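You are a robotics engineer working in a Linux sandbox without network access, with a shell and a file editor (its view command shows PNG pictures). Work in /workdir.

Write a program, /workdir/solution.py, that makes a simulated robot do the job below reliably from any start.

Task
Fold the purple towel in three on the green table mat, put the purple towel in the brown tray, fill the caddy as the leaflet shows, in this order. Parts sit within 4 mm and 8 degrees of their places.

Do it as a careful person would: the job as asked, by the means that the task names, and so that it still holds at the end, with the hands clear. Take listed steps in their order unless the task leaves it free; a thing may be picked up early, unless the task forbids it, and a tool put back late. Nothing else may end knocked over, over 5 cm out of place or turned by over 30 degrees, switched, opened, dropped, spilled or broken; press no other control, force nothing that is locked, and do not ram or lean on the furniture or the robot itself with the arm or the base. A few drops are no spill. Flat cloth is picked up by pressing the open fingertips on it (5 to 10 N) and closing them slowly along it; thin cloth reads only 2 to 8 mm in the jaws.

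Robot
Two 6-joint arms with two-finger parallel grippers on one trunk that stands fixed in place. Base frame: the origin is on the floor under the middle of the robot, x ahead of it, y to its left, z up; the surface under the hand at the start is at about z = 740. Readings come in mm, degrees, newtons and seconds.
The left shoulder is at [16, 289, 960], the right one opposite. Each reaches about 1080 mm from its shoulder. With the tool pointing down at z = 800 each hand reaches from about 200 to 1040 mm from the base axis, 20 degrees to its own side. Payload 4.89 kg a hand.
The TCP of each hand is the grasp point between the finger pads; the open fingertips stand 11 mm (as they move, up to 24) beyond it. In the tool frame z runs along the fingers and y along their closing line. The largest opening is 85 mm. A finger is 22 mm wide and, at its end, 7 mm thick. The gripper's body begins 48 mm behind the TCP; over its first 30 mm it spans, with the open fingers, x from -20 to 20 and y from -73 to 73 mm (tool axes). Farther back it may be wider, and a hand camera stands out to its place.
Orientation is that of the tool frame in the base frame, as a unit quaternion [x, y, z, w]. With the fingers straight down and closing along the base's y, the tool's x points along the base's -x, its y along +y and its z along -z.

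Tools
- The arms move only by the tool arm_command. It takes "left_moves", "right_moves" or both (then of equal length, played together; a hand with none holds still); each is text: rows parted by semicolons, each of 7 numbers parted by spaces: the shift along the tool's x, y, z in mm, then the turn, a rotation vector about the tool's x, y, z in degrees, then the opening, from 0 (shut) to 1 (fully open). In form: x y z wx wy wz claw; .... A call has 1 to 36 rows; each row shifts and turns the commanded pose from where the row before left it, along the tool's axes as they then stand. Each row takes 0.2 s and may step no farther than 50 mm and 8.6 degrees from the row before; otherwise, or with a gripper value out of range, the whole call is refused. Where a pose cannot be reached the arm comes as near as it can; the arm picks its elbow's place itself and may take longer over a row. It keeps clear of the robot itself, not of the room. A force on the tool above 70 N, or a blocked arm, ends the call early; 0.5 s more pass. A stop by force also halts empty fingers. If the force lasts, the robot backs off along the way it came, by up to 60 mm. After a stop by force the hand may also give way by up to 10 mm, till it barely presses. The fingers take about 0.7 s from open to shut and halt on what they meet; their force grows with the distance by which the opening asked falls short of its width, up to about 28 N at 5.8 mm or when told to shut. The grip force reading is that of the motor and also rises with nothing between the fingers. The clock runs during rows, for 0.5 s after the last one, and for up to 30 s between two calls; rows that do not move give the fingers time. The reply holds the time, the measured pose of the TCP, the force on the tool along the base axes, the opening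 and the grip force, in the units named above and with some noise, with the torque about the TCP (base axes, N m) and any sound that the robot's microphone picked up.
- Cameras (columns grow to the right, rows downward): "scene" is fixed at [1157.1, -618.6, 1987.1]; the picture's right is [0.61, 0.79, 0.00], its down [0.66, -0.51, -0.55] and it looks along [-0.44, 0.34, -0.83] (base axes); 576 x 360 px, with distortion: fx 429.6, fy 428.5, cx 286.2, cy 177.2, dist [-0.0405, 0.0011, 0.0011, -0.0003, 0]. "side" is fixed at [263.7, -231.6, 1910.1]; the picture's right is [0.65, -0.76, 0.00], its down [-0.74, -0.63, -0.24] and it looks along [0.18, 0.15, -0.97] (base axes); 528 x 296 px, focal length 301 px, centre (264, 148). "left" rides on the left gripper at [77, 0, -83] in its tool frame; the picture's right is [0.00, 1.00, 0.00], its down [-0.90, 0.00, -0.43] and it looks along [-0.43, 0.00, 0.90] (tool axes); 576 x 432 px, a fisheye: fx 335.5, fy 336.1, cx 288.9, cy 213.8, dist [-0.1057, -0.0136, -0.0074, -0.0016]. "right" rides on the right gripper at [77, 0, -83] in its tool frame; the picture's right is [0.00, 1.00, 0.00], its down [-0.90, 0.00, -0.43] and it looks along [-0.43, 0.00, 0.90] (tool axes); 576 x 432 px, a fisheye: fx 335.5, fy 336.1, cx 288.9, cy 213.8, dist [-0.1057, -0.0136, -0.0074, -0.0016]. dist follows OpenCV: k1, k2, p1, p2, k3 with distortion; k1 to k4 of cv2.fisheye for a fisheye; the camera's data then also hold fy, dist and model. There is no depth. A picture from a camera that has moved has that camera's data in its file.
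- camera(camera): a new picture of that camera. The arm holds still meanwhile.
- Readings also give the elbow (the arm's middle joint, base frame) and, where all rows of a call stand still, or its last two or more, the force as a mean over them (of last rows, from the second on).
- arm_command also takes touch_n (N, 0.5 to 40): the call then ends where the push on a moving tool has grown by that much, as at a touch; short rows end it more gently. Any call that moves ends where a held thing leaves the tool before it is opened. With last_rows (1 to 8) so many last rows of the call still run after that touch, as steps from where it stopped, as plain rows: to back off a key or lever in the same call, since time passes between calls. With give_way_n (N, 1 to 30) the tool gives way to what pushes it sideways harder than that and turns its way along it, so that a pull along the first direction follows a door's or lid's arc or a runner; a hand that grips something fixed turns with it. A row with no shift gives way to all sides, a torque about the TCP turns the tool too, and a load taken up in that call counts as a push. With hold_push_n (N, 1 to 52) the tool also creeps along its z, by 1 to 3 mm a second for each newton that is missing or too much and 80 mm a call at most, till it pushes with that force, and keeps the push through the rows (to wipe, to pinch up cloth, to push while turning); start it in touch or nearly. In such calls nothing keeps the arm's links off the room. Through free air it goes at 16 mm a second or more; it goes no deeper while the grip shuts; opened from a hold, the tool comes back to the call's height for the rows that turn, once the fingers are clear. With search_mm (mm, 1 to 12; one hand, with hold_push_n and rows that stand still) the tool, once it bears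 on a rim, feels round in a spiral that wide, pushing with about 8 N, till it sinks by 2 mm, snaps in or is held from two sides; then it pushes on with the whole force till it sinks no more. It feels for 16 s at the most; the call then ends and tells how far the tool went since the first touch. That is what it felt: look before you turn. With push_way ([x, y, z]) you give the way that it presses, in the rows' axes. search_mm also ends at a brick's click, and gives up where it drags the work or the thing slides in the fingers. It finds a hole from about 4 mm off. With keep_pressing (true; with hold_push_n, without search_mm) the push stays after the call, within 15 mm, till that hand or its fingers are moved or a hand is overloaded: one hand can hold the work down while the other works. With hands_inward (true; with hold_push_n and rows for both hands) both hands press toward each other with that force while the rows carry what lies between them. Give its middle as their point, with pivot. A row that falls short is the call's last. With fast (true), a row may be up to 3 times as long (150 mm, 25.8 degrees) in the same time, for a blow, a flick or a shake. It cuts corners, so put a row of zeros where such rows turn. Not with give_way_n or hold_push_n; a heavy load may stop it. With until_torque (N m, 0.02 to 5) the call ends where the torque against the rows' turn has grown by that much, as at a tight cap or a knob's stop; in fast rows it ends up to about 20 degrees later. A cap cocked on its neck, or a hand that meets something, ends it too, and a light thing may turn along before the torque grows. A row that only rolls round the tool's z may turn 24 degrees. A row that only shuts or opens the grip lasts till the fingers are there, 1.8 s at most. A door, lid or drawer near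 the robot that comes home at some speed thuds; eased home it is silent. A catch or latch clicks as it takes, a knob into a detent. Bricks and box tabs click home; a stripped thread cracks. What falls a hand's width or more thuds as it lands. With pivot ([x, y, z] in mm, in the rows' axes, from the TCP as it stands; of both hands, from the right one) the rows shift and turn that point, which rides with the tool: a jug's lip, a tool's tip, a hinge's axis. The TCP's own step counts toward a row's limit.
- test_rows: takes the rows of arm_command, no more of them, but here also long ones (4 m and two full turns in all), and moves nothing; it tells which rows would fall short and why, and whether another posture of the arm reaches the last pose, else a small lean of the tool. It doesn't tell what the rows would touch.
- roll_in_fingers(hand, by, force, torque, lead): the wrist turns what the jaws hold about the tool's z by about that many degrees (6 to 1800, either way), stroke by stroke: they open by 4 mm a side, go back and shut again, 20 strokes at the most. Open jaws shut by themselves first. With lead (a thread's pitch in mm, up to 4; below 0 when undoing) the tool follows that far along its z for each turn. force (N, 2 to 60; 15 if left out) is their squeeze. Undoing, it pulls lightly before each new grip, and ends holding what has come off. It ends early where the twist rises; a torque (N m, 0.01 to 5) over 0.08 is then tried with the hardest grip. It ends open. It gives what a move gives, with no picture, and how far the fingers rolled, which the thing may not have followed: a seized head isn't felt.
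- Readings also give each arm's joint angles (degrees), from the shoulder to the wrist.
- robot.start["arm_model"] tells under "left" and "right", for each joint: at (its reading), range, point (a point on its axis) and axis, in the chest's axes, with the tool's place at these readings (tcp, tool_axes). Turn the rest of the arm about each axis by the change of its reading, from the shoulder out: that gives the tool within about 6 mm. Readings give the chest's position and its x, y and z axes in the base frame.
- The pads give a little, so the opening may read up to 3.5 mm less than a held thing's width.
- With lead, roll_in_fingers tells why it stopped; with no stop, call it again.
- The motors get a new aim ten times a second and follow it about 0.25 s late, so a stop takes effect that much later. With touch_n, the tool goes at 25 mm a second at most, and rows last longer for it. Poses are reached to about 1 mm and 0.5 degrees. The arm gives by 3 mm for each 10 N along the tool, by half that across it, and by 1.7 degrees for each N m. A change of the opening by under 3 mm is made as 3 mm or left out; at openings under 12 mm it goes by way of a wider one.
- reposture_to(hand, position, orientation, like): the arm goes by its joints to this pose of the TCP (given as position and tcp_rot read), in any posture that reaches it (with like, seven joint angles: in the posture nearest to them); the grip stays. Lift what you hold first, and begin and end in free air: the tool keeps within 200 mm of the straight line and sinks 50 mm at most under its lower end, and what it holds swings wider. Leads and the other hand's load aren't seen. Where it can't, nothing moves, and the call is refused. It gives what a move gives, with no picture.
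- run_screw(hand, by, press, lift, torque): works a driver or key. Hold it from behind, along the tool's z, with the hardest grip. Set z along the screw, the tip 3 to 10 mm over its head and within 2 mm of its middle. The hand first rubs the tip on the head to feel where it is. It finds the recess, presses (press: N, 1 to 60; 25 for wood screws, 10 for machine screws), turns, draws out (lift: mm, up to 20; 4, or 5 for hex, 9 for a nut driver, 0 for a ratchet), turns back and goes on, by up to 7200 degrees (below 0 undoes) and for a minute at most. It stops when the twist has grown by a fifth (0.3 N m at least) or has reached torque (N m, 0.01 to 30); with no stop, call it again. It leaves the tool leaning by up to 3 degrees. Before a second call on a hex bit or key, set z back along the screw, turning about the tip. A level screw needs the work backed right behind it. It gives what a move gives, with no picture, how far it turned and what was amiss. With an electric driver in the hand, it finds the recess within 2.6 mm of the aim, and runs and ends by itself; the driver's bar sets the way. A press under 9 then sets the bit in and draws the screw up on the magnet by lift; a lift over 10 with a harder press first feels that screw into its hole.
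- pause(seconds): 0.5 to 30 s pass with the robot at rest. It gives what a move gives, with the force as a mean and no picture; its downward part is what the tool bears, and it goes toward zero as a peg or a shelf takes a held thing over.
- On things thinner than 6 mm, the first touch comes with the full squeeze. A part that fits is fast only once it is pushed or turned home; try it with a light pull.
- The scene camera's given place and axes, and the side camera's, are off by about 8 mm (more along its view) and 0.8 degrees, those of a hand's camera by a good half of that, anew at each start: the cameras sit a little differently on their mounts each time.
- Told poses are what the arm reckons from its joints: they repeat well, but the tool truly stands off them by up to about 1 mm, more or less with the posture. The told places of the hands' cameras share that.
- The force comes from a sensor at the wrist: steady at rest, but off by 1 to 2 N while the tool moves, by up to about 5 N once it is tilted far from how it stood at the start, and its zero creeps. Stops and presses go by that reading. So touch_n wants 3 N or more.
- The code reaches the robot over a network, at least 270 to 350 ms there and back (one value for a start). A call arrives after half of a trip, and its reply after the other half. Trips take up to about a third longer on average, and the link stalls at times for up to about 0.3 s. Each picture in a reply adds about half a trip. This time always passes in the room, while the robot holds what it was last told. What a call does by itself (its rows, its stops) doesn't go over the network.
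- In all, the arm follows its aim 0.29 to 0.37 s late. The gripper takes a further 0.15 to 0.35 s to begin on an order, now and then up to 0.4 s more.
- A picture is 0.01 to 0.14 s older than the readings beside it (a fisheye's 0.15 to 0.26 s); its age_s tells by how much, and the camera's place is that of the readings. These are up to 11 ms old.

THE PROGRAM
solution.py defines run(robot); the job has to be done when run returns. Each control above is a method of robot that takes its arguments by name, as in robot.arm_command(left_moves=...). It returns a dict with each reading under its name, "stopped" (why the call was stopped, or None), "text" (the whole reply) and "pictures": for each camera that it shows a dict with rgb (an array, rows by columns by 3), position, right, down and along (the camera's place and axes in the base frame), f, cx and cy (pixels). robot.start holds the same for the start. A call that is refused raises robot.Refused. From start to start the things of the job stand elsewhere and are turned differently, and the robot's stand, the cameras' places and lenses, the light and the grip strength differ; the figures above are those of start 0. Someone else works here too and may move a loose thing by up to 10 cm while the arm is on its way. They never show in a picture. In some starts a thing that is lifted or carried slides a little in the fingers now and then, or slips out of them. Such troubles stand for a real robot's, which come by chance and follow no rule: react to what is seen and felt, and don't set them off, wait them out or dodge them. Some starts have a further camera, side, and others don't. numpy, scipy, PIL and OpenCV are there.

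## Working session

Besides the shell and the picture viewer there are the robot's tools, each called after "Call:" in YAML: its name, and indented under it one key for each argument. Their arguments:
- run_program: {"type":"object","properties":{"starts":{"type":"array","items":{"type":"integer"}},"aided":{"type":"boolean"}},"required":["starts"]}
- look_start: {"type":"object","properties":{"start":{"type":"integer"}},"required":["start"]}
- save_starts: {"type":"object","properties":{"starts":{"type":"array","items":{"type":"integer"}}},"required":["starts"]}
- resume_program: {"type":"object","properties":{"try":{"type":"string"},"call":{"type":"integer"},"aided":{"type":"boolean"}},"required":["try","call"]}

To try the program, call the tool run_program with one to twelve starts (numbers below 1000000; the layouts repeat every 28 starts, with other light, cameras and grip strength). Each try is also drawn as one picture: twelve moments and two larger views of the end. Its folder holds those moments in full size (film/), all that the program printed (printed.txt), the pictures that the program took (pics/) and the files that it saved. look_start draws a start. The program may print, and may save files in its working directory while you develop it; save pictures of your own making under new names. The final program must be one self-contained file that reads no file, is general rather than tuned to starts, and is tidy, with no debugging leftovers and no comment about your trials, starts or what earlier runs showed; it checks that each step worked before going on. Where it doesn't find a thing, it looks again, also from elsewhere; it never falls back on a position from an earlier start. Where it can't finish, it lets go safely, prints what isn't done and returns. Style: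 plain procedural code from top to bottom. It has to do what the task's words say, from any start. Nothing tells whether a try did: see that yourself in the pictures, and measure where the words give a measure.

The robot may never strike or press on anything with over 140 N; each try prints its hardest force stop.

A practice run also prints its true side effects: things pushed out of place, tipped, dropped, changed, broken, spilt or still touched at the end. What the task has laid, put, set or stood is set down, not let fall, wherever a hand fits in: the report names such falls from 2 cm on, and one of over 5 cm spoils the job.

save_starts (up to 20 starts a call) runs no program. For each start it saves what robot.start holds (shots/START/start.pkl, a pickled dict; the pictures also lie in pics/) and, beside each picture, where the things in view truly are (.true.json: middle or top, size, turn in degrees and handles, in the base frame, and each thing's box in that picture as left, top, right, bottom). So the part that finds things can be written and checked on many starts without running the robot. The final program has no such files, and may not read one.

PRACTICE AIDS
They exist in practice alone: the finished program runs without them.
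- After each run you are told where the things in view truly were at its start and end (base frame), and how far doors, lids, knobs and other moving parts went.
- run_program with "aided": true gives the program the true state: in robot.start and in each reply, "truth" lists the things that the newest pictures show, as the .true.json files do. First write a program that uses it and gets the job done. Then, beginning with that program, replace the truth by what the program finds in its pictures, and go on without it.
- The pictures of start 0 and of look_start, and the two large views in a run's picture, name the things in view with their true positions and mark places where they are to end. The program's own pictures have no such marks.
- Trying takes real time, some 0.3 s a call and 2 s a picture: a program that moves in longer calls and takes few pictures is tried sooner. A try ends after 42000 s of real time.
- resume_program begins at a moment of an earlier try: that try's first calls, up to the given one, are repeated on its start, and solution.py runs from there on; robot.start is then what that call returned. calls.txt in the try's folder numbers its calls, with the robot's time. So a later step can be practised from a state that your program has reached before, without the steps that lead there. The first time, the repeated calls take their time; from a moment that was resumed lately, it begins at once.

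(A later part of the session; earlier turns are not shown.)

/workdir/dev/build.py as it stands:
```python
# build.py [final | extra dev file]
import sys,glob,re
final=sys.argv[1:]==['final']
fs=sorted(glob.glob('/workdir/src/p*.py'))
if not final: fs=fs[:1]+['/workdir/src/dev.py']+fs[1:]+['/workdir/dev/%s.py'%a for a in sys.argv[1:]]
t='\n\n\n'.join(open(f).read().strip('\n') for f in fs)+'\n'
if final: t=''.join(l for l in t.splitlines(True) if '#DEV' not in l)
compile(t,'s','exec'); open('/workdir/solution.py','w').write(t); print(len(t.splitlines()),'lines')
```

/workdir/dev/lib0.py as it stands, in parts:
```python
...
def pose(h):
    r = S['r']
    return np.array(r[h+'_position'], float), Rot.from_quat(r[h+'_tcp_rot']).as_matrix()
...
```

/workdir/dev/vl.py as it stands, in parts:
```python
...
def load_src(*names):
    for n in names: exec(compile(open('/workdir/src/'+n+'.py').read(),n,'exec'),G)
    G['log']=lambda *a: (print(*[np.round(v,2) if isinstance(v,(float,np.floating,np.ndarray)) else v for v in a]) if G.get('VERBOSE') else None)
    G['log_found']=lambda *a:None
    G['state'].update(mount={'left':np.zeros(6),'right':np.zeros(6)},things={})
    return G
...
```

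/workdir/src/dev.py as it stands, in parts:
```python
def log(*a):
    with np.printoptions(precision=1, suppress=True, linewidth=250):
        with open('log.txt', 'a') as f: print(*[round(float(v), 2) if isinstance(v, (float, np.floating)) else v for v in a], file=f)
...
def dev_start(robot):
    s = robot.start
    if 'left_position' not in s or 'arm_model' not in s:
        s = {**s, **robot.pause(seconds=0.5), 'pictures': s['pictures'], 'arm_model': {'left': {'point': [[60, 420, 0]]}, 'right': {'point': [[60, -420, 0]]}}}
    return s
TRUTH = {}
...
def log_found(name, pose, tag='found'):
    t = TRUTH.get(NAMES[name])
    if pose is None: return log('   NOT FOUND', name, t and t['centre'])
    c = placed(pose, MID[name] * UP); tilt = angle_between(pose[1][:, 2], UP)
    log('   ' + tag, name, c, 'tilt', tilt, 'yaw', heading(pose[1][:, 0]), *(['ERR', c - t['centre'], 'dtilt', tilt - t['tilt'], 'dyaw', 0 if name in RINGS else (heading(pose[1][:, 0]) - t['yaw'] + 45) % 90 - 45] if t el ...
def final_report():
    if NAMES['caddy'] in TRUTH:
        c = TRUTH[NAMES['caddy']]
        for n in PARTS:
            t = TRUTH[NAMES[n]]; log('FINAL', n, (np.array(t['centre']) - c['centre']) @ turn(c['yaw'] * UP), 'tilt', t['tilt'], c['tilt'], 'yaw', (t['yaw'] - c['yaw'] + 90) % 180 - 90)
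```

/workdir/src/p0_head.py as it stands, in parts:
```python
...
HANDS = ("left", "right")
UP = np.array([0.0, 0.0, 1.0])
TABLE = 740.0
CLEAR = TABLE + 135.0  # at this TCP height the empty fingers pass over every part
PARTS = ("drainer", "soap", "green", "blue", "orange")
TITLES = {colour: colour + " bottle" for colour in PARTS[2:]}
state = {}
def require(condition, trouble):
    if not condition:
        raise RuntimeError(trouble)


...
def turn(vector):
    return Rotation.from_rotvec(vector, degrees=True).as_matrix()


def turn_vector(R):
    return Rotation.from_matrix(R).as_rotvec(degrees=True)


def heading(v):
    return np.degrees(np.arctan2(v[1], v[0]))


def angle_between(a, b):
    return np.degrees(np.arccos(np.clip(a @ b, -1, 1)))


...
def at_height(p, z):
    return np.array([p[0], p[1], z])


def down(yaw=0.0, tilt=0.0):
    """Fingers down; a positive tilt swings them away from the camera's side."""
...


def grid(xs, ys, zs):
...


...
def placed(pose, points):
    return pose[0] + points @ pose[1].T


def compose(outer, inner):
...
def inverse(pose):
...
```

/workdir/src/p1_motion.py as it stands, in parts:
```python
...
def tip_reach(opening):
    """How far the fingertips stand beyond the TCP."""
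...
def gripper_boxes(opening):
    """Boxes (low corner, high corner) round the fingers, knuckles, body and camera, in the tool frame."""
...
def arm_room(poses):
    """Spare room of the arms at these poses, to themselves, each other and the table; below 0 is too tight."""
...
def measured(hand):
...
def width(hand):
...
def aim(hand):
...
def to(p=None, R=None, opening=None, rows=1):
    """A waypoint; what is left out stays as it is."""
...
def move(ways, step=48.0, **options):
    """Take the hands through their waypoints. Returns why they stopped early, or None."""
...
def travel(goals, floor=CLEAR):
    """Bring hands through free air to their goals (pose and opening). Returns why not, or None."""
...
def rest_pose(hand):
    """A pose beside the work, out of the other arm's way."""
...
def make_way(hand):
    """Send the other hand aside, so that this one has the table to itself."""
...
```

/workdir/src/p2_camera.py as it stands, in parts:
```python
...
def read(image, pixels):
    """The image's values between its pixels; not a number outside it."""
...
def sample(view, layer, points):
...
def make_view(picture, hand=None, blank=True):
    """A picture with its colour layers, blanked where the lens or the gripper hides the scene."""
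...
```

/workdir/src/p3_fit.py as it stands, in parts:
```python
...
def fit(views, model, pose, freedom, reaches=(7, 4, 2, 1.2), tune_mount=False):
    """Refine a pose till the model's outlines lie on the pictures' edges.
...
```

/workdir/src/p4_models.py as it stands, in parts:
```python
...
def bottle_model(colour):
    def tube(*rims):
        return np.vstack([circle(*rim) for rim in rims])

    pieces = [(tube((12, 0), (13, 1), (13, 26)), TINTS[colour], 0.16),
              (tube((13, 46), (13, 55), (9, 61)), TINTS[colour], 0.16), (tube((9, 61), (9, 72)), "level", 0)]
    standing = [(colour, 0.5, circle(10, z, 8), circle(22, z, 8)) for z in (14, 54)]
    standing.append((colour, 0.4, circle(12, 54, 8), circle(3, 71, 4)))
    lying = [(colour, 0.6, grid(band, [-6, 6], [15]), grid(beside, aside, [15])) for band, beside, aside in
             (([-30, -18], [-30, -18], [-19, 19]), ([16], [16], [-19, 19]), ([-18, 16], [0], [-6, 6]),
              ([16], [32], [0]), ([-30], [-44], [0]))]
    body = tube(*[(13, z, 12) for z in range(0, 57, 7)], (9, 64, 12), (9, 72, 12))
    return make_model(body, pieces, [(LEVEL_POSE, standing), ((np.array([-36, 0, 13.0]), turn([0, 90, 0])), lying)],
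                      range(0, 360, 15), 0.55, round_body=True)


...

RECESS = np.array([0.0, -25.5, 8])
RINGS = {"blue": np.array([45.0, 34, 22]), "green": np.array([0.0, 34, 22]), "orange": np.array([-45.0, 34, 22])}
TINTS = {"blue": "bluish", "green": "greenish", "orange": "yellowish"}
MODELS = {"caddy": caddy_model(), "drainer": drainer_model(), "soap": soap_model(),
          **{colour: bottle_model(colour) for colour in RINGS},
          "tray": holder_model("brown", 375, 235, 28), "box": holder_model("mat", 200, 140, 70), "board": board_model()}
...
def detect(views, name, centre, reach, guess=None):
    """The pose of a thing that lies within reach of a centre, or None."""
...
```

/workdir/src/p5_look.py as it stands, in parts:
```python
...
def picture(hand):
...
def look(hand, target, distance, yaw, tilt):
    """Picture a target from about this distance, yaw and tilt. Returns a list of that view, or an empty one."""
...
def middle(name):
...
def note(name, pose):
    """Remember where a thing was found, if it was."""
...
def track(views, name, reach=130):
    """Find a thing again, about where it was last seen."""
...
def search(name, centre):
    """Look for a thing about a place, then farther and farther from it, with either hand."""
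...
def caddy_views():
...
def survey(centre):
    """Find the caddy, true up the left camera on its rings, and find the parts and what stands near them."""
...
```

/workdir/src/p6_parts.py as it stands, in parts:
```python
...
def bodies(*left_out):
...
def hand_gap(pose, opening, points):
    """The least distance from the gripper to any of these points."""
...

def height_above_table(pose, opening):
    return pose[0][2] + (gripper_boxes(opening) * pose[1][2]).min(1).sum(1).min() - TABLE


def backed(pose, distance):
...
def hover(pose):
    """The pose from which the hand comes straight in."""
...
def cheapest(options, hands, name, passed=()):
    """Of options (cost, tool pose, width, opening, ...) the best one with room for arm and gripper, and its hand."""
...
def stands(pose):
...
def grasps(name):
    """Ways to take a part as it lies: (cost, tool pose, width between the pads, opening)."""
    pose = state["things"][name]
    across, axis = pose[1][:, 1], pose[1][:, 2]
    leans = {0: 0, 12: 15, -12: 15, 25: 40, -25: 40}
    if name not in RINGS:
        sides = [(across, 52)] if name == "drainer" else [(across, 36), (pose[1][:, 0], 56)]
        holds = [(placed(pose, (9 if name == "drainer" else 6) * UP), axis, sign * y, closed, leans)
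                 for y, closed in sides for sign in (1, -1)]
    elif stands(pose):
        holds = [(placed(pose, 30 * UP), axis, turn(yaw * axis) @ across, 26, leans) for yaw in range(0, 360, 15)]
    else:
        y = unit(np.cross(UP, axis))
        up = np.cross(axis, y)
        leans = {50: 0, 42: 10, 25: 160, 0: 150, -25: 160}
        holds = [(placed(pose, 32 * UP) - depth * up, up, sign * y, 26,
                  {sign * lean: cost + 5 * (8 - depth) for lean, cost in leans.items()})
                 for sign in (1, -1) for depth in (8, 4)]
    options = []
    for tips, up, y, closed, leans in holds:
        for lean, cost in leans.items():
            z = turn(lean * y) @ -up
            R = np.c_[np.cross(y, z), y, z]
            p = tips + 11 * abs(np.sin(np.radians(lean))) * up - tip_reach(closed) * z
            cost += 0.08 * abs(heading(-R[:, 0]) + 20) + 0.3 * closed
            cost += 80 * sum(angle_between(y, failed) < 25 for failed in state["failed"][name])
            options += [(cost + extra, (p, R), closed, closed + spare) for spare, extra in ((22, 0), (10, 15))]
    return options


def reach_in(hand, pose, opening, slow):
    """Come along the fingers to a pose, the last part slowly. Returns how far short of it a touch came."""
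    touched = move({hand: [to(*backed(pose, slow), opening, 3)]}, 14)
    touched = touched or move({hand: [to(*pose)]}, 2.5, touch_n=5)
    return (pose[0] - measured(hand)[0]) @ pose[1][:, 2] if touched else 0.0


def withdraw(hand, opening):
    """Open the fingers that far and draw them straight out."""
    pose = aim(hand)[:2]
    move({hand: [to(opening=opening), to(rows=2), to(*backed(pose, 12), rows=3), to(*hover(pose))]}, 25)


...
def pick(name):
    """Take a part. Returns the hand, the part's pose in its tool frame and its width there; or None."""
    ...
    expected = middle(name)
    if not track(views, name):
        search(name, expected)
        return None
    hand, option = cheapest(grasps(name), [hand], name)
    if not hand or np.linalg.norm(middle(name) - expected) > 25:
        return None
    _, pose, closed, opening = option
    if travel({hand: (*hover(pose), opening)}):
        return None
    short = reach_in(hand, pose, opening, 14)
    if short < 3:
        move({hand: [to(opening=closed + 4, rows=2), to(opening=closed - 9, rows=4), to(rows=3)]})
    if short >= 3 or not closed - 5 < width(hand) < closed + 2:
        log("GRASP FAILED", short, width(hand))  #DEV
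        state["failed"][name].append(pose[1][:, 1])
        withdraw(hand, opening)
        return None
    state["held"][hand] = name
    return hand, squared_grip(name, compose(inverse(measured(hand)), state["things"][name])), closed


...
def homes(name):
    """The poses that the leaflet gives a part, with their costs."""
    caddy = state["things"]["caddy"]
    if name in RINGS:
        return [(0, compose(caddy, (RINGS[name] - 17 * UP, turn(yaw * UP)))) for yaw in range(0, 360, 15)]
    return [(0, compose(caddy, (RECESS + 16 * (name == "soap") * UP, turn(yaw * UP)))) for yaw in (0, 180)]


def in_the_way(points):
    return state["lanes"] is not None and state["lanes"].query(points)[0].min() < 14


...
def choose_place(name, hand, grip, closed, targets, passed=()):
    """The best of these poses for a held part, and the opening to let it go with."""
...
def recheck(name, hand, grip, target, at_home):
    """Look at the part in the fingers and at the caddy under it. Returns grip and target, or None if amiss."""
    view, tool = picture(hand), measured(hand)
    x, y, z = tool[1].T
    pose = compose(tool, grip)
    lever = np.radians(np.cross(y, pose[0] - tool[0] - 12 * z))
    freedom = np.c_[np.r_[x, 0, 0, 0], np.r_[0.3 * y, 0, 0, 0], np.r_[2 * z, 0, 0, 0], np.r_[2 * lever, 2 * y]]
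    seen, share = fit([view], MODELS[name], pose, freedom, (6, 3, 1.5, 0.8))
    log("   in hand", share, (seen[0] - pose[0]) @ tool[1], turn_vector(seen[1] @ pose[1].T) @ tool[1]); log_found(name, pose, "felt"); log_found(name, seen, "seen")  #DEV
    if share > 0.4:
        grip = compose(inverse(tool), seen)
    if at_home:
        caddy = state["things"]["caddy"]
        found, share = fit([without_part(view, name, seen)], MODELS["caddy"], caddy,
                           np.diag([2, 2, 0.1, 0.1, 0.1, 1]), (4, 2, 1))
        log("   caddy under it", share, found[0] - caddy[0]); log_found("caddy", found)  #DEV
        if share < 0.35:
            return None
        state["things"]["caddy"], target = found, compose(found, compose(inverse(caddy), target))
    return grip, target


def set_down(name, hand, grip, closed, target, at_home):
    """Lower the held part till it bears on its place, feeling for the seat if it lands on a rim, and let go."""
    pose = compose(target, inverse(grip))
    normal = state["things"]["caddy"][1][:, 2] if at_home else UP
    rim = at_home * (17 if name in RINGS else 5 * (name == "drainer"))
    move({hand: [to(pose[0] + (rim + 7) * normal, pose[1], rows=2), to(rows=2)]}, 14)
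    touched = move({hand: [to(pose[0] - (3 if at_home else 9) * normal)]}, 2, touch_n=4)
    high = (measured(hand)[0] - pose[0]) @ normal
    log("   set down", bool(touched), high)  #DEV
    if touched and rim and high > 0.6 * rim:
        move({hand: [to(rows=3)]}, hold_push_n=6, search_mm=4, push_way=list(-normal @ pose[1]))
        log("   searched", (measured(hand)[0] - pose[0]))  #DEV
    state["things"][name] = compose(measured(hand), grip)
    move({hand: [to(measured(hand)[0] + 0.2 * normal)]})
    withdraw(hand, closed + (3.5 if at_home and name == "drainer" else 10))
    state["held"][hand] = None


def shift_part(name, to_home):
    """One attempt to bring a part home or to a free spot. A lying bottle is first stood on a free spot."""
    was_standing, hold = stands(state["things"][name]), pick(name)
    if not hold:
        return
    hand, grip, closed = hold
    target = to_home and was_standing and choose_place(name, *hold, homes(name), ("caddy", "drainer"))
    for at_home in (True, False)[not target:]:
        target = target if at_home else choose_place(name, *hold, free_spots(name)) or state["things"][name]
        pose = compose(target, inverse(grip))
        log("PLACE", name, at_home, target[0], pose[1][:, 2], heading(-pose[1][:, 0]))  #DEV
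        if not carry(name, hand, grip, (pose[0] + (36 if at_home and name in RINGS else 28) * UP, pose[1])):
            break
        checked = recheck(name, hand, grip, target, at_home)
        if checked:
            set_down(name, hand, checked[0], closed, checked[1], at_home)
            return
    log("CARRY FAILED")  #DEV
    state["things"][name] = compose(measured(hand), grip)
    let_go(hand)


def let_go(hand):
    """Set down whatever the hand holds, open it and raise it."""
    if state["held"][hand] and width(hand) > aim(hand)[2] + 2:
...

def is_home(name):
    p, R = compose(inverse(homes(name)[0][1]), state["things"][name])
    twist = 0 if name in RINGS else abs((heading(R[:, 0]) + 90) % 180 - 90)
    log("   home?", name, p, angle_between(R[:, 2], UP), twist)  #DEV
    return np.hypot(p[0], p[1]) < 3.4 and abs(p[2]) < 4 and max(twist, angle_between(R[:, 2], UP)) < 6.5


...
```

View /workdir/start0/pics/000_scene.png

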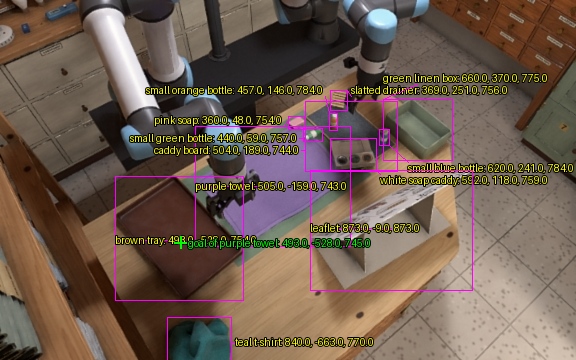

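```bash
cd /workdir && python3 -c "
import json
T=json.load(open('shots/0/pics/000_scene.true.json')) if 0 else None
import glob
for f in glob.glob('shots/0/**/*scene*.true.json',recursive=True):
    T=json.load(open(f))
    for t in (T if isinstance(T,list) else T['things']):
        if any(k in t['name'] for k in ('towel','mat','tray')): print(t)
"; ls runs; tail -c 1500 runs/006_start15/printed.txt; tail -c 1200 runs/01[0-7]*/printed.txt | cut -c1-700 | tail -40
```

```text
{'name': 'purple towel', 'centre': [505.0, -159.0, 743.0], 'corners': [[357.0, 59.0, 742.0], [349.0, -383.0, 744.0], [647.0, -386.0, 743.0], [655.0, 56.0, 745.0]], 'top_z': 745.0, 'own_corners': [[349.0, -383.0, 744.0], [647.0, -386.0, 743.0], [655.0, 56.0, 745.0], [357.0, 59.0, 742.0]], 'lies_open': 1.0, 'box': [195, 126, 350, 246]}
{'name': 'green table mat', 'top': [505.0, -160.0, 740.0], 'size': [560.0, 380.0], 'yaw': -90.0}
{'name': 'tray', 'top': [493.0, -528.0, 745.0], 'size': [223.0, 363.0], 'yaw': -85.0}
{'name': 'brown tray', 'centre': [493.0, -528.0, 754.0], 'size': [235.0, 375.0, 28.0], 'yaw': -85.0, 'tilt': 0, 'foot_top_z': [740.0, 768.0], 'box': [115, 176, 243, 300]}
003_start0
004_start5
005_start15
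005_start5
006_start15
007_start15
008_start15
009_start15
010_start15
011_start15
012_start15
013_start15
014_start15
015_start15
016_start15
017_start2
018_start12
018_start27
019_start115
019_start144
019_start173
019_start202
019_start231
019_start260
019_start28
019_start289
019_start318
019_start347
019_start57
019_start86
020_start38
020_start50
TOWEL {'own_corners': [[249, -383, 744], [547, -386, 743], [552, 56, 744], [258, 59, 743]], 'corners': [[258, 59, 743], [249, -383, 744], [547, -386, 743], [552, 56, 744]], 'top_z': 745, 'lies_open': 1.0}
4.5 4.5
TOWEL {'own_corners': [[250, -287, 744], [549, -285, 743], [551, -78, 923], [267, -69, 912]], 'corners': [[256, -64, 761], [250, -287, 744], [549, -285, 743], [558, -53, 756]], 'top_z': 937, 'lies_open': 0.54}
TOWEL {'own_corners': [[252, -288, 744], [550, -276, 743], [551, -127, 751], [262, -154, 752]], 'corners': [[254, -13, 743], [252, -288, 744], [550, -276, 743], [548, 12, 759]], 'top_z': 759, 'lies_open': 0.67}
4.0 4.5
TOWEL {'own_corners': [[254, 10, 743], [545, 25, 760], [553, -110, 767], [261, -105, 763]], 'corners': [[254, 10, 743], [258, -133, 762], [552, -123, 761], [545, 25, 760]], 'top_z': 775, 'lies_open': 0.34}
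==> runs/010_start15/printed.txt <==
TOWEL {'own_corners': [[249, -522, 748], [533, -452, 771], [558, -575, 767], [274, -568, 762]], 'corners': [[249, -522, 748], [272, -586, 764], [558, -575, 767], [530, -444, 751]], 'top_z': 804, 'lies_open': 0.26}
TOWEL {'own_corners': [[247, -504, 748], [534, -452, 770], [559, -577, 760], [280, -591, 763]], 'corners': [[247, -504, 748], [272, -600, 749], [559, -577, 760], [530, -444, 750]], 'top_z': 788, 'lies_open': 0.29}
TOWEL {'own_corners': [[247, -505, 748], [534, -452, 769], [559, -577, 760], [278, -589, 768]], 'corners': [[247, -505, 748], [272, -598, 753], [559, -577, 760], [530, -444, 750]], 'top_z': 792, 'lies_open': 0.29}

==> runs/011_start15/printed.txt <==
TOWEL {'own_corners': [[244, -498, 748], [534, -452, 770], [558, -577, 761], [278, -591, 766]], 'corners': [[244, -498, 748], [267, -596, 765], [558, -577, 761], [530, -444, 751]], 'top_z': 783, 'lies_open': 0.3}
TOWEL {'own_corners': [[243, -493, 748], [534, -452, 769], [558, -576, 761], [273, -574, 770]], 'corners': [[243, -493, 748], [269, -592, 760], [558, -576, 761], [530, -444, 751]], 'top_z': 783, 'lies_open': 0.29}
TOWEL {'own_corners': [[243, -493, 748], [534, -452, 769], [558, -577, 761], [273, -580, 768]], 'corners': [[243, -493, 748], [270, -596, 756], [558, -577, 761], [530, -444, 751]], 'top_z': 784, 'lies_open': 0.3}

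==> runs/012_start15/printed.txt <==
TOWEL {'own_corners': [[447, 5, 1020], [517, -3, 796], [538, -77, 793], [449, -92, 1031]], 'corners': [[437, -114, 1040], [526, -105, 839], [517, -3, 796], [447, 5, 1020]], 'top_z': 1049, 'lies_open': 0.08}
TOWEL {'own_corners': [[289, -482, 759], [547, -451, 753], [571, -567, 784], [301, -574, 766]], 'corners': [[289, -482, 759], [292, -599, 763], [570, -579, 775], [547, -451, 753]], 'top_z': 791, 'lies_open': 0.28}
TOWEL {'own_corners': [[276, -485, 748], [542, -451, 755], [567, -572, 781], [287, -580, 763]], 'corners': [[276, -485, 748], [287, -605, 758], [565, -583, 772], [542, -451, 755]], 'top_z': 788, 'lies_open': 0.3}

==> runs/013_start15/printed.txt <==
TOWEL {'own_corners': [[333, 58, 839], [386, 15, 1013], [402, -80, 1008], [306, -55, 816]], 'corners': [[333, 58, 839], [325, -114, 998], [403, -94, 1004], [333, 58, 839]], 'top_z': 1056, 'lies_open': 0.09}
TOWEL {'own_corners': [[270, -438, 748], [495, -452, 749], [504, -549, 748], [281, -510, 759]], 'corners': [[261, -591, 758], [489, -585, 772], [495, -452, 749], [270, -438, 748]], 'top_z': 803, 'lies_open': 0.27}
TOWEL {'own_corners': [[278, -437, 748], [496, -447, 748], [505, -548, 748], [288, -509, 759]], 'corners': [[268, -590, 759], [497, -586, 769], [511, -450, 774], [278, -437, 748]], 'top_z': 799, 'lies_open': 0.28}
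TOWEL {'own_corners': [[278, -437, 748], [496, -447, 748], [505, -548, 748], [288, -509, 759]], 'corners': [[268, -590, 758], [510, -576, 768], [507, -449, 776], [278, -437, 748]], 'top_z': 801, 'lies_open': 0.28}

==> runs/014_start15/printed.txt <==
TOWEL {'own_corners': [[240, -518, 748], [515, -412, 773], [557, -528, 756], [275, -591, 771]], 'corners': [[240, -518, 748], [269, -603, 763], [553, -560, 763], [515, -412, 773]], 'top_z': 796, 'lies_open': 0.32}
TOWEL {'own_corners': [[249, -492, 749], [530, -412, 770], [556, -532, 754], [284, -580, 778]], 'corners': [[249, -492, 749], [277, -599, 759], [559, -560, 756], [530, -412, 770]], 'top_z': 794, 'lies_open': 0.32}
TOWEL {'own_corners': [[249, -492, 749], [529, -410, 769], [557, -531, 755], [284, -581, 778]], 'corners': [[249, -492, 749], [277, -599, 759], [560, -561, 754], [529, -410, 769]], 'top_z': 794, 'lies_open': 0.32}

==> runs/015_start15/printed.txt <==
TOWEL {'own_corners': [[252, 1, 749], [542, 4, 745], [555, -87, 767], [264, -84, 759]], 'corners': [[252, 1, 749], [258, -117, 748], [554, -103, 765], [549, 5, 744]], 'top_z': 774, 'lies_open': 0.29}
TOWEL {'own_corners': [[252, -246, 767], [543, -249, 768], [562, -211, 749], [283, -183, 752]], 'corners': [[255, -272, 784], [539, -265, 785], [562, -183, 753], [365, -73, 758]], 'top_z': 789, 'lies_open': 0.32}
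TOWEL {'own_corners': [[265, -281, 781], [528, -295, 798], [562, -211, 750], [284, -182, 754]], 'corners': [[255, -288, 755], [528, -295, 798], [559, -172, 759], [366, -71, 743]], 'top_z': 798, 'lies_open': 0.4}

==> runs/016_start15/printed.txt <==
TOWEL {'own_corners': [[476, -70, 769], [543, -349, 769], [416, -373, 749], [431, -85, 777]], 'corners': [[409, -77, 764], [390, -358, 754], [543, -349, 769], [476, -70, 769]], 'top_z': 821, 'lies_open': 0.28}
TOWEL {'own_corners': [[480, -33, 744], [542, -311, 769], [415, -336, 749], [427, -48, 750]], 'corners': [[404, -46, 757], [391, -322, 755], [542, -311, 769], [480, -33, 744]], 'top_z': 790, 'lies_open': 0.29}
TOWEL {'own_corners': [[495, -15, 745], [542, -306, 770], [417, -335, 749], [390, -51, 751]], 'corners': [[368, -49, 757], [393, -322, 755], [542, -306, 770], [495, -15, 745]], 'top_z': 772, 'lies_open': 0.34}
TOWEL {'own_corners': [[503, -16, 744], [542, -307, 770], [417, -335, 749], [393, -50, 763]], 'corners': [[366, -47, 757], [393, -322, 755], [542, -307, 770], [503, -16, 744]], 'top_z': 772, 'lies_open': 0.35}

==> runs/017_start2/printed.txt <==
```

```bash
cd /workdir && python3 - <<'EOF'
import re
def sub(f,a,b,c=1):
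    s=open(f).read(); assert a in s,(f,a); open(f,'w').write(s.replace(a,b,c))
f='src/p4_models.py'
sub(f,'''    pieces = [(tube((12, 0), (13, 1), (13, 26)), TINTS[colour], 0.16),
              (tube((13, 46), (13, 55), (9, 61)), TINTS[colour], 0.16), (tube((9, 61), (9, 72)), "level", 0)]''',
'''    pieces = [(tube((11.6, 0), (13, 1), (13, 25.5)), TINTS[colour], 0.16),
              (tube((13, 44), (13, 54), (9, 59.5)), TINTS[colour], 0.16), (tube((9, 59.5), (9, 71.5)), "level", 0)]''')
sub(f,'RECESS = np.array([0.0, -25.5, 8])','RECESS, SOCKET_DEPTH = np.array([0.0, -25.0, 8.5]), 13.0')
f='src/p6_parts.py'
sub(f,'RINGS[name] - 17 * UP','RINGS[name] - SOCKET_DEPTH * UP')
sub(f,'(17 if name in RINGS else 5 * (name == "drainer"))','(SOCKET_DEPTH if name in RINGS else 4.5 * (name == "drainer"))')
sub(f,'(36 if at_home and name in RINGS else 28)','28')
sub(f,'''def height_above_table''','''def gripper_points(pose, opening):
    return placed(pose, np.vstack([grid(*(np.linspace(low, high, int((high - low) / 10) + 2) for low, high in box.T))
                                   for box in gripper_boxes(opening)]))


def height_above_table''')
s=open(f).read()
a=s.index('def reach_in'); b=s.index('def withdraw')
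s=s[:a]+'''def reach_in(name, hand, pose, opening):
    """Come along the fingers to a grasp, if the part still lies there. True if they got round it untouched."""
    part = state["things"][name]
    depth = tip_reach(opening) - placed(inverse(pose), placed(part, MODELS[name]["body"]))[:, 2].min()
    if travel({hand: (*hover(pose), opening)}) or move({hand: [to(*backed(pose, depth + 22)), to(rows=1)]}, 16):
        return False
    seen, share = fit([picture(hand)], MODELS[name], part, np.eye(6, 2) * 2, (5, 2.5, 1.2))
    log("   last look", share, seen[0] - part[0])  #DEV
    if share < 0.3 or np.linalg.norm(seen[0] - part[0]) > 4:
        return False
    touched = move({hand: [to(*backed(pose, 8)), to(*pose, rows=4)]}, 5, touch_n=5)
    return not touched or (pose[0] - measured(hand)[0]) @ pose[1][:, 2] < 3


'''+s[b:]
a=s.index('    if travel({hand: (*hover(pose), opening)}):\n        return None'); b=s.index('    state["held"][hand] = name')
s=s[:a]+'''    around = reach_in(name, hand, pose, opening)
    if around:
        move({hand: [to(opening=closed + 4, rows=2), to(opening=closed - 9, rows=4), to(rows=3)]})
    if not around or not closed - 5 < width(hand) < closed + 2:
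        log("GRASP FAILED", around, width(hand))  #DEV
        state["failed"][name].append((middle(name), pose[1][:, 1]))
        withdraw(hand, opening)
        return None
'''+s[b:]
s=s.replace('''sum(angle_between(y, failed) < 25 for failed in state["failed"][name])''','''sum(angle_between(y, tried) < 25 for place, tried in state["failed"][name]
                             if np.linalg.norm(place - middle(name)) < 10)''')
s=s.replace('''    if share > 0.4:
        grip =''','''    if share > 0.4 and np.linalg.norm(seen[0] - pose[0]) > 1.2:
        grip =''')
s=s.replace('''    return state["lanes"] is not None and state["lanes"].query(points)[0].min() < 14''','''    return state["lanes"].query(points)[0].min() < 10''')
a=s.index('def is_home')
s=s[:a]+'''def first_to_move(name):
    """A part itself if it can be taken as it lies, or else the nearest loose part that can."""
    loose = [part for part in PARTS if part in state["things"] and (part == name or part not in state["home"])]
    loose.sort(key=lambda part: np.linalg.norm(middle(part) - middle(name)))
    part = next((part for part in loose if cheapest(grasps(part), HANDS, part)[0]), None)
    require(part, f"no hand gets round the {TITLES.get(name, name)}")
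    return part


def clear(lanes):
    """Park the parts that lie at these points, the tall ones first."""
    state["lanes"] = cKDTree(lanes)
    for _ in range(12):
        names = [name for name in reversed(PARTS) if name in state["things"]
                 and in_the_way(placed(state["things"][name], MODELS[name]["body"]))]
        log("CLEAR", names)  #DEV
        if not names:
            return
        shift_part(first_to_move(max(names, key=lambda name: middle(name)[2])), False)
    require(False, "the parts that are in the way could not be put aside")


# ---------------------------------------------------------------- filling the caddy

def is_home(views, name):
    """Whether these views show a part where the leaflet has it."""
    model, home = MODELS[name], homes(name)[0][1]
    above_rim = dict(model, pieces=model["pieces"][name in RINGS:])
    freedom = np.diag([3, 3, 3, 0.5, 0.5, 0.1] if name in RINGS else [3, 3, 3, 4, 4, 5])
    seen, share = fit(views, above_rim, home, freedom, (5, 3, 1.5))
    p, R = compose(inverse(home), seen)
    log("   home?", name, share, p, turn_vector(R)); log_found(name, seen, "seated")  #DEV
    sits = share > 0.5 and np.hypot(p[0], p[1]) < 3 and abs(p[2]) < 3 and np.linalg.norm(turn_vector(R)) < 5
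    return sits and note(name, seen)


def fill_caddy():
    """Put in one part after the other, and after each see which of them sit in their places."""
    if not track(caddy_views(), "caddy"):
        search("caddy", middle("caddy"))
    clear(gripper_points(compose(state["things"]["caddy"], (RECESS + 30 * UP, down())), 62))
    tried = set()
    for _ in range(16):
        name = next(name for name in PARTS if name not in state["home"])
        if name not in state["things"]:
            search(name, middle("board"))
        part = first_to_move(name)
        if shift_part(part, part == name):
            tried.add(part)
            views = caddy_views()
            if not track(views, "caddy"):
                search("caddy", middle("caddy"))
                views = caddy_views()
            state["home"] = {part for part in tried if is_home(views, part)}
            if "soap" in state["home"]:
                state["home"].add("drainer")  # hidden under the soap, which it holds at its height
            if len(state["home"]) == len(PARTS):
                return
    require(False, f"the {TITLES.get(name, name)} does not sit in its place")
'''
s=s.replace('''    """One attempt to bring a part home or to a free spot. A lying bottle is first stood on a free spot."""
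    was_standing, hold = stands(state["things"][name]), pick(name)
    if not hold:
        return
    hand, grip, closed = hold
    target = to_home and was_standing and choose_place(name, *hold, homes(name), ("caddy", "drainer"))''','''    """One attempt to bring a part home or to a free spot. True if it was set down in the caddy.

    A lying bottle is first stood on a free spot.
    """
    hold = pick(name)
    if not hold:
        return False
    hand, grip, closed = hold
    target = to_home and stands(state["things"][name]) and choose_place(name, *hold, homes(name), ("caddy", "drainer"))''')
s=s.replace('''checked[1], at_home)
            return
''','''checked[1], at_home)
            return at_home
''').replace('''    let_go(hand)


def let_go''','''    let_go(hand)
    return False


def let_go''')
open(f,'w').write(s)
EOF
cat > src/p7_towel.py <<'EOF'
# ---------------------------------------------------------------- seeing the towel
# The towel is a mask over a grid on the table. Its frame has x away from the robot and y along it to the left.

CELL = 2.0
PLANE = np.dstack(np.meshgrid(np.arange(100, 950, CELL), np.arange(-900, 500, CELL), [TABLE], indexing="ij"))


def square(size):
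    return np.ones((int(size / CELL) + 1,) * 2, np.uint8)


def purple_patch(views, height):
    """The largest purple patch at a height over the table, and the points of its rim that are out of sight."""
    purple = np.fmax.reduce([sample(view, "purple", PLANE + height * UP) for view in views])
    mask = cv2.morphologyEx((purple > 0.5).astype(np.uint8), cv2.MORPH_CLOSE, square(8))
    _, labels, stats, _ = cv2.connectedComponentsWithStats(cv2.morphologyEx(mask, cv2.MORPH_OPEN, square(8)))
    patch = (labels == 1 + np.r_[stats[1:, cv2.CC_STAT_AREA], 0].argmax()).astype(np.uint8)
    return patch, PLANE[(cv2.dilate(patch, square(8)) > patch) & np.isnan(purple)]


def cloth():
    return PLANE[state["towel"] > 0]


def towel_frame():
    """The pose of the smallest rectangle round the towel, and its size along that pose's x and y."""
    centre, _, yaw = cv2.minAreaRect(cloth()[:, :2].astype(np.float32))
    frame = at_height(centre, TABLE), turn(((yaw + 45) % 90 - 45) * UP)
    return frame, np.ptp(placed(inverse(frame), cloth()), axis=0)[:2] + CELL


def see_towel(height, target=None):
    """Look down on the towel till all of it has been seen. Returns its frame and size."""
    make_way("right")
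    target = towel_frame()[0][0] if target is None else target
    elsewhere, views = iter(grid([430, 680], [-150, -520, 200], [TABLE])), []
    for _ in range(7):
        views += look("right", target, 470, 0, -12)
        patch, unseen = purple_patch(views, height) if views else (np.zeros(1), [])
        if patch.sum() * CELL ** 2 < 15000:
            target = next(elsewhere, target)
        elif len(unseen) > 20:
            target = (unseen.mean(0) + PLANE[patch > 0].mean(0)) / 2
        else:
            state["towel"] = patch
            log_towel()  #DEV
            return towel_frame()
    require(False, "the towel was not found")


def towel_unmoved(hand, height):
    """Whether the cloth round a hand lies as it was last seen."""
    purple = sample(picture(hand), "purple", PLANE + height * UP)
    inside, near = cv2.erode(state["towel"], square(28)) > 0, cv2.dilate(state["towel"], square(28)) > 0
    changed = ((purple < 0.3) & inside) | ((purple > 0.7) & ~near)
    area = (np.linalg.norm((PLANE[changed] - aim(hand)[0])[:, :2], axis=1) < 115).sum() * CELL ** 2
    log("   changed area", area)  #DEV
    return area < 900


def corner_holds(frame, side):
    """Where the left and right hand pinch the near and far corner of one end (1 left, -1 right), as rows x, y."""
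    x, y, _ = placed(inverse(frame), cloth()).T
    holds = []
    for outward in (-1, 1):
        corner = (outward * x + side * y).argmax()
        across = outward * (np.max(outward * x[abs(y - y[corner] + 20 * side) < 10]) - 22)
        holds.append((across, side * (np.max(side * y[abs(x - across) < 4]) - 20)))
    return np.array(holds).T


# ---------------------------------------------------------------- folding

PINCH_OPENING, PINCH_HEIGHT = 34.0, 29.0


def pair(frame, xs, ys, z, lean=0.0):
    """Poses of both hands over the towel; a positive lean tips their tops to the right."""
    return {hand: compose(frame, (np.array([x, y, z]), turn([lean, 0, 0]) @ down()))
            for hand, x, y in zip(HANDS, xs, np.broadcast_to(ys, 2))}


def together(*pairs, opening=None, rows=1):
    return {hand: [to(*poses[hand], opening, rows) for poses in pairs] for hand in HANDS}


def both(*waypoints):
    return dict.fromkeys(HANDS, waypoints)


def touch_cloth(frame, xs, ys):
    """Bring both hands' fingertips down to the cloth. True if it still lies there as it was seen."""
    above = {hand: (*pose, PINCH_OPENING) for hand, pose in pair(frame, xs, ys, CLEAR - TABLE).items()}
    if travel(above):
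        travel({hand: rest_pose(hand) for hand in HANDS})
        require(not travel(above), "the hands do not get to the towel")
    if move(together(pair(frame, xs, ys, PINCH_HEIGHT + 25), pair(frame, xs, ys, PINCH_HEIGHT + 22)), 20):
        return False
    move(together(pair(frame, xs, ys, PINCH_HEIGHT + 1)), 5, touch_n=4)
    return towel_unmoved("right", 5)


def raise_hands(opening=None):
    ways = {hand: [to(aim(hand)[0] + 3 * UP, opening=opening, rows=3), to(rows=2),
                   to(at_height(aim(hand)[0], max(CLEAR, aim(hand)[0][2])))] for hand in HANDS}
    move(ways, 30)


def holding_cloth():
    return all(1.5 < width(hand) < 12 for hand in HANDS)


def pinch_end(side):
    """Pinch up both corners of one end of the towel. Returns its frame and the holds."""
    for attempt in range(4):
        frame = (see_towel(5) if attempt else towel_frame())[0]
        xs, ys = corner_holds(frame, side)
        log("PINCH", side, xs, ys)  #DEV
        if touch_cloth(frame, xs, ys):
            move(both(to(rows=5), to(opening=0, rows=8), to(rows=2)), hold_push_n=7 + attempt)
            if holding_cloth():
                state["held"] = dict.fromkeys(HANDS, "towel")
                return frame, xs, ys
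        raise_hands(PINCH_OPENING)
    require(False, "the towel's corners could not be pinched up")


def lay_end(frame, xs, ys, lean):
    """Let go of an end that has been brought over, and draw the fingers out from under it."""
    onward = ys - 20 * np.sign(lean)
    move(both(to(opening=25, rows=3), to(rows=2)))
    state["held"] = dict.fromkeys(HANDS)
    move(together(pair(frame, xs, onward, aim("left")[0][2] - TABLE + 8, lean), pair(frame, xs, onward, 170), rows=2), 30)


def fixed_bodies():
    return bodies(*PARTS, "board")


def has_room(poses, opening):
    return arm_room(poses) > 0 and all(hand_gap(pose, opening, fixed_bodies()) > 8 for pose in poses.values())


def uncover_left_end():
    """Take the parts off the towel, and slide its left end out from the caddy and off whatever it hides."""
    frame, (depth, length) = towel_frame()
    xs, end = np.array([-1, 1]) * (depth / 2 - 22), length / 2 - 20
    slide = next((s for s in range(0, 100, 5) if has_room(pair(frame, xs, end - s, PINCH_HEIGHT), PINCH_OPENING)), 100)
    slide = 100 if any(name not in state["things"] for name in PARTS) else slide + 12 * (slide > 0)
    spread = placed(frame, grid(np.arange(-depth / 2, depth / 2, 5), np.arange(-length / 2, length / 2, 5), [5]))
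    hands = [gripper_points(pose, PINCH_OPENING) for pose in pair(frame, xs, end - slide, PINCH_HEIGHT).values()]
    log("SLIDE", slide)  #DEV
    clear(np.vstack([spread, *hands]))
    for _ in range(3 * (slide > 0)):
        frame, (depth, length) = see_towel(5)
        xs, ys = np.array([-0.3, 0.3]) * depth, length / 2 - 110
        pressed = touch_cloth(frame, xs, ys)
        if pressed:
            move(together(pair(frame, xs, ys, PINCH_HEIGHT), pair(frame, xs, ys - slide, PINCH_HEIGHT), rows=5), 6,
                 hold_push_n=5)
        raise_hands()
        if pressed:
            break
    for name in PARTS:
        if name not in state["things"]:
            search(name, placed(frame, np.array([0, end, 0])))
    clear(np.vstack([spread, *hands]))


def fold_left_third(length):
    """Lift the left end, draw the towel taut and its right end to where both hands fit, and lay the third over."""
    frame, xs, ys = pinch_end(1)
    edge = placed(inverse(frame), cloth())[:, 1].min()
    edge += 15 + next((s for s in range(0, 100, 5) if has_room(pair(frame, xs, edge + s + 20, PINCH_HEIGHT), PINCH_OPENING)
                       and arm_room(pair(frame, xs, edge + s + 20, CLEAR - TABLE)) > 0), 100)
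    log("EDGE wanted", placed(frame, np.array([0, edge, 0])))  #DEV
    lifted = [pair(frame, xs, y, z) for y, z in ((ys - 25, 90), (edge + 0.7 * length, 228), (edge + 0.48 * length, 210))]
    require(not move(together(*lifted), 20) and holding_cloth(), "the towel slipped out of the fingers")
    x, y, _ = placed(inverse(frame), PLANE[purple_patch([picture(hand) for hand in HANDS], 5)[0] > 0]).T
    edges = np.array([np.min(y[abs(x - 0.6 * across) < 10], initial=edge + 30) for across in xs])
    log("EDGE seen", edges - edge); log_towel(False)  #DEV
    ys = np.maximum(edges, edge - 30) + length / 3 + 35
    lean = 30 if arm_room(pair(frame, xs, ys - 20, 40, 30)) > 0 else 20
    steps = ((120, 145, 0.4), (50, 105, 0.75), (12, 65, 1), (0, 35, 1))
    move(together(*(pair(frame, xs, ys + back, z, share * lean) for back, z, share in steps)), 20)
    lay_end(frame, xs, ys, lean)


def fold_right_third():
    """Carry the right end over in an arc and lay it just short of the left crease."""
    frame, xs, ys = pinch_end(-1)
    x, y, _ = placed(inverse(frame), cloth()).T
    landing = np.array([y[abs(x - across) < 10].max() for across in xs]) - 28
    radius = (landing - ys) / 2
    arc = [pair(frame, xs, ys + radius * (1 - np.cos(np.pi * s)),
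                PINCH_HEIGHT + 13 * s + 0.8 * radius.mean() * np.sin(np.pi * s), -30 * s) for s in np.arange(1, 16) / 15]
    require(not move(together(*arc), 30), "the towel slipped out of the fingers")
    lay_end(frame, xs, landing, -30)


def fold_towel():
    views = [make_view(picture, name if name in HANDS else None) for name, picture in state["reply"]["pictures"].items()]
    glimpsed = PLANE[purple_patch(views, 5)[0] > 0]
    frame, (depth, length) = see_towel(5, glimpsed.mean(0) if len(glimpsed) else PLANE.mean((0, 1)))
    find_tray(placed(frame, np.array([0, -length / 2 - 150, 0])))
    survey(placed(frame, np.array([-20, length / 2 + 115, 0])))
    uncover_left_end()
    see_towel(5)
    fold_left_third(length)
    see_towel(8)
    fold_right_third()
    see_towel(15)


# ---------------------------------------------------------------- the towel into the tray

def find_tray(centre):
    make_way("right")
    views = look("right", centre, 480, 0, -12)
    if not (views and note("tray", detect(views, "tray", centre, (150, 170)))):
        search("tray", centre)
    p, R = state["things"]["tray"]
    return at_height(p, TABLE), turn(((heading(R[:, 0]) + 90) % 180 - 90) * UP)


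def along(frame, *steps):
    """Waypoints of the right hand on a frame's x axis, from steps (x, height, tilt); tilted more where the arm needs it."""
    poses = []
    for x, z, tilt in steps:
        options = [compose(frame, (np.array([x, 0, z]), down(0, tilt - more))) for more in range(0, 31, 3)]
        poses.append(next((pose for pose in options if arm_room({"right": pose}) > 0), options[0]))
    return {"right": [to(*pose) for pose in poses]}


def pinch_packet():
    """Take the folded towel by all its layers, at the middle of its near end. Returns its frame and the hold's x."""
    for attempt in range(3):
        frame, (depth, _) = see_towel(15)
        x = 35 - depth / 2
        travel({"right": (*along(frame, (x, CLEAR - TABLE, 0))["right"][0][:2], 85.0)})
        move(along(frame, (x, 60, 0), (x, 57, 0)), 20)
        move(along(frame, (x, 28, 0)), 5, touch_n=6)
        if towel_unmoved("right", 15):
            move({"right": [to(rows=4), to(opening=0, rows=14), to(rows=2)]}, hold_push_n=8 + attempt)
            if width("right") > 10:
                state["held"]["right"] = "towel"
                return frame, x
        let_packet_go()
    require(False, "the folded towel could not be picked up")


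def let_packet_go():
    """Open the fingers along the cloth, which spreads what they had gathered, and raise them."""
    (p, R, _), gathered = aim("right"), max(width("right"), 11)
    spreading = [to(p + (tip_reach(gathered) - tip_reach(w)) * R[:, 2], opening=w) for w in np.linspace(gathered, 85, 12)]
    move({"right": spreading + [to(rows=2), to(at_height(p, CLEAR))]}, 30)
    state["held"]["right"] = None


def towel_to_tray():
    tray = find_tray(middle("tray"))
    frame, x = pinch_packet()
    lift = along(frame, (x + 20, 110, -25), (x + 100, 240, -55), (x + 170, 350, -60))["right"]
    over = along(tray, (178, 350, -60))["right"]
    require(not move({"right": lift + over + [to(rows=8)]}, 30), "the towel slipped out of the fingers")
    picture("right"); log_towel(False)  #DEV
    move(along(tray, (178, 290, -60), (133, 250, -60), (-42, 100, -20), (-87, 73, -10)), 20)
    picture("right"); log_towel(False)  #DEV
    move(along(tray, (-117, 45, 0)), 7)
    move({"right": [to(rows=3)]}, hold_push_n=7)
    let_packet_go()
    see_towel(20, tray[0])
    log("IN TRAY", compose(inverse(tray), towel_frame()[0])[0], heading(towel_frame()[0][1][:, 0]) - heading(tray[1][:, 0]), abs(placed(inverse(tray), cloth())).max(0))  #DEV
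EOF
cat > src/p8_run.py <<'EOF'
# ---------------------------------------------------------------- the job

def begin(robot):
    start = robot.start
    start = dev_start(robot)  #DEV
    chest, axes = np.array(start["chest position"]), np.array(start["chest axes"])
    state.clear()
    state.update(robot=robot, reply=start, things={}, home=set(), failed={name: [] for name in PARTS})
    state["base"] = {hand: chest + np.array(start["arm_model"][hand]["point"][0]) @ axes for hand in HANDS}
    state["aim"] = {hand: (*measured(hand), min(width(hand), 85.0)) for hand in HANDS}
    state["held"] = dict.fromkeys(HANDS)
    state["mount"] = {hand: np.zeros(6) for hand in HANDS}
    state["mount proof"] = dict.fromkeys(HANDS, 0.5)


def run(robot):
    begin(robot)
    steps = {"fold the towel": fold_towel, "put it in the tray": towel_to_tray, "fill the caddy": fill_caddy}
    try:
        for title in list(steps):
            steps[title]()
            del steps[title]
        print("Done: the towel lies folded in the tray and the caddy is filled.")
    except (RuntimeError, robot.Refused) as trouble:
        print(f"Stopped because {trouble}. Not done: {', '.join(steps)}.")
        log("STOPPED", trouble)  #DEV
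        for hand in HANDS:
            if state["held"][hand]:
                let_go(hand)
    travel({hand: rest_pose(hand) for hand in HANDS})
    final_report()  #DEV
EOF
cat >> src/dev.py <<'EOF'
def log_towel(seen=True):
    t = TRUTH.get('purple towel')
    if seen:
        f, size = towel_frame(); log('TOWEL seen', f[0][:2], 'yaw', heading(f[1][:, 0]), size, 'fill', len(cloth()) * 4 / size.prod())
    if t: log('TOWEL true', np.array(t['own_corners']).astype(int).tolist(), 'hull', np.array(t['corners'])[:, :2].astype(int).tolist(), t['top_z'], t['lies_open'])
EOF
python3 dev/build.py
cat > dev/tt.py <<'EOF'
import sys; sys.path.insert(0,'/workdir/dev')
from vl import *
globals().update(load_src('p0_head','p1_motion','p2_camera','p3_fit','p4_models','p5_look','p6_parts','p7_towel'))
import time
for s in range(28):
    d=pickle.load(open('shots/%d/start.pkl'%s,'rb')); state['reply']=d
    t0=time.time()
    V=[make_view(p,n if n in HANDS else None) for n,p in d['pictures'].items()]
    state['towel'],u=purple_patch(V,5)
    print(s,PLANE.shape,cloth().mean(0),towel_frame()[1],len(cloth())*4,len(u),round(time.time()-t0,2))
EOF
python3 dev/tt.py
```

```text
1406 lines
0 (425, 700, 3) [ 495.7 -156.7  740. ] [342.1 474.4] 147552 0 0.34
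1 (425, 700, 3) [ 607.8 -262.5  740. ] [323.4 484.9] 141780 0 0.26
2 (425, 700, 3) [ 610.7 -157.2  740. ] [316.4 469.6] 139516 0 0.22
3 (425, 700, 3) [ 491.4 -253.4  740. ] [352. 476.] 150256 0 0.29
4 (425, 700, 3) [ 452.3 -122.1  740. ] [345.  472.7] 150404 0 0.29
5 (425, 700, 3) [ 407.  -213.9  740. ] [326.1 486.1] 148396 0 0.3
6 (425, 700, 3) [ 609.8 -205.6  740. ] [324.4 459.4] 140160 0 0.32
7 (425, 700, 3) [ 559.1 -158.6  740. ] [315.2 477.4] 142292 0 0.31
8 (425, 700, 3) [ 548.2 -154.4  740. ] [335.1 474.6] 139436 0 0.32
9 (425, 700, 3) [ 501.5 -261.7  740. ] [327.6 466.1] 141908 0 0.29
10 (425, 700, 3) [ 562.1 -159.   740. ] [327.2 456.8] 139448 0 0.23
11 (425, 700, 3) [ 554.3 -164.7  740. ] [316.9 469.3] 138748 0 0.23
12 (425, 700, 3) [ 558.1 -110.7  740. ] [326.3 469.5] 141484 0 0.23
13 (425, 700, 3) [ 503.5 -204.1  740. ] [328.6 467. ] 142396 0 0.22
14 (425, 700, 3) [ 394.7 -151.5  740. ] [338.  459.7] 145232 0 0.21
15 (425, 700, 3) [ 406.1 -159.2  740. ] [349.5 473. ] 146336 0 0.22
16 (425, 700, 3) [ 552.6 -109.8  740. ] [319.1 461.9] 135916 0 0.22
17 (425, 700, 3) [558.3 -62.6 740. ] [310.1 461. ] 133696 0 0.23
18 (425, 700, 3) [ 462.2 -112.6  740. ] [323.6 486.1] 142040 0 0.32
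19 (425, 700, 3) [ 611.2 -204.   740. ] [322.3 459.9] 138268 0 0.32
20 (425, 700, 3) [ 501.5 -218.6  740. ] [316.4 461.2] 133856 0 0.25
21 (425, 700, 3) [ 548.1 -161.   740. ] [325.  466.6] 139744 0 0.23
22 (425, 700, 3) [ 553.6 -114.   740. ] [314.7 458.7] 136016 0 0.22
23 (425, 700, 3) [ 559.8 -215.6  740. ] [347.7 514.9] 140016 0 0.22
24 (425, 700, 3) [ 544.  -120.7  740. ] [337.2 487.3] 147504 0 0.24
25 (425, 700, 3) [ 417.5 -168.3  740. ] [330. 458.] 138716 0 0.24
26 (425, 700, 3) [ 448.2 -267.5  740. ] [327.7 464.1] 139952 0 0.24
27 (425, 700, 3) [ 418.4 -106.3  740. ] [311.4 456.7] 132600 0 0.25
```

```bash
cd /workdir && cat > dev/t_towel.py <<'EOF'
def fill_caddy(): pass
EOF
python3 dev/build.py t_towel
```

```text
1409 lines
```

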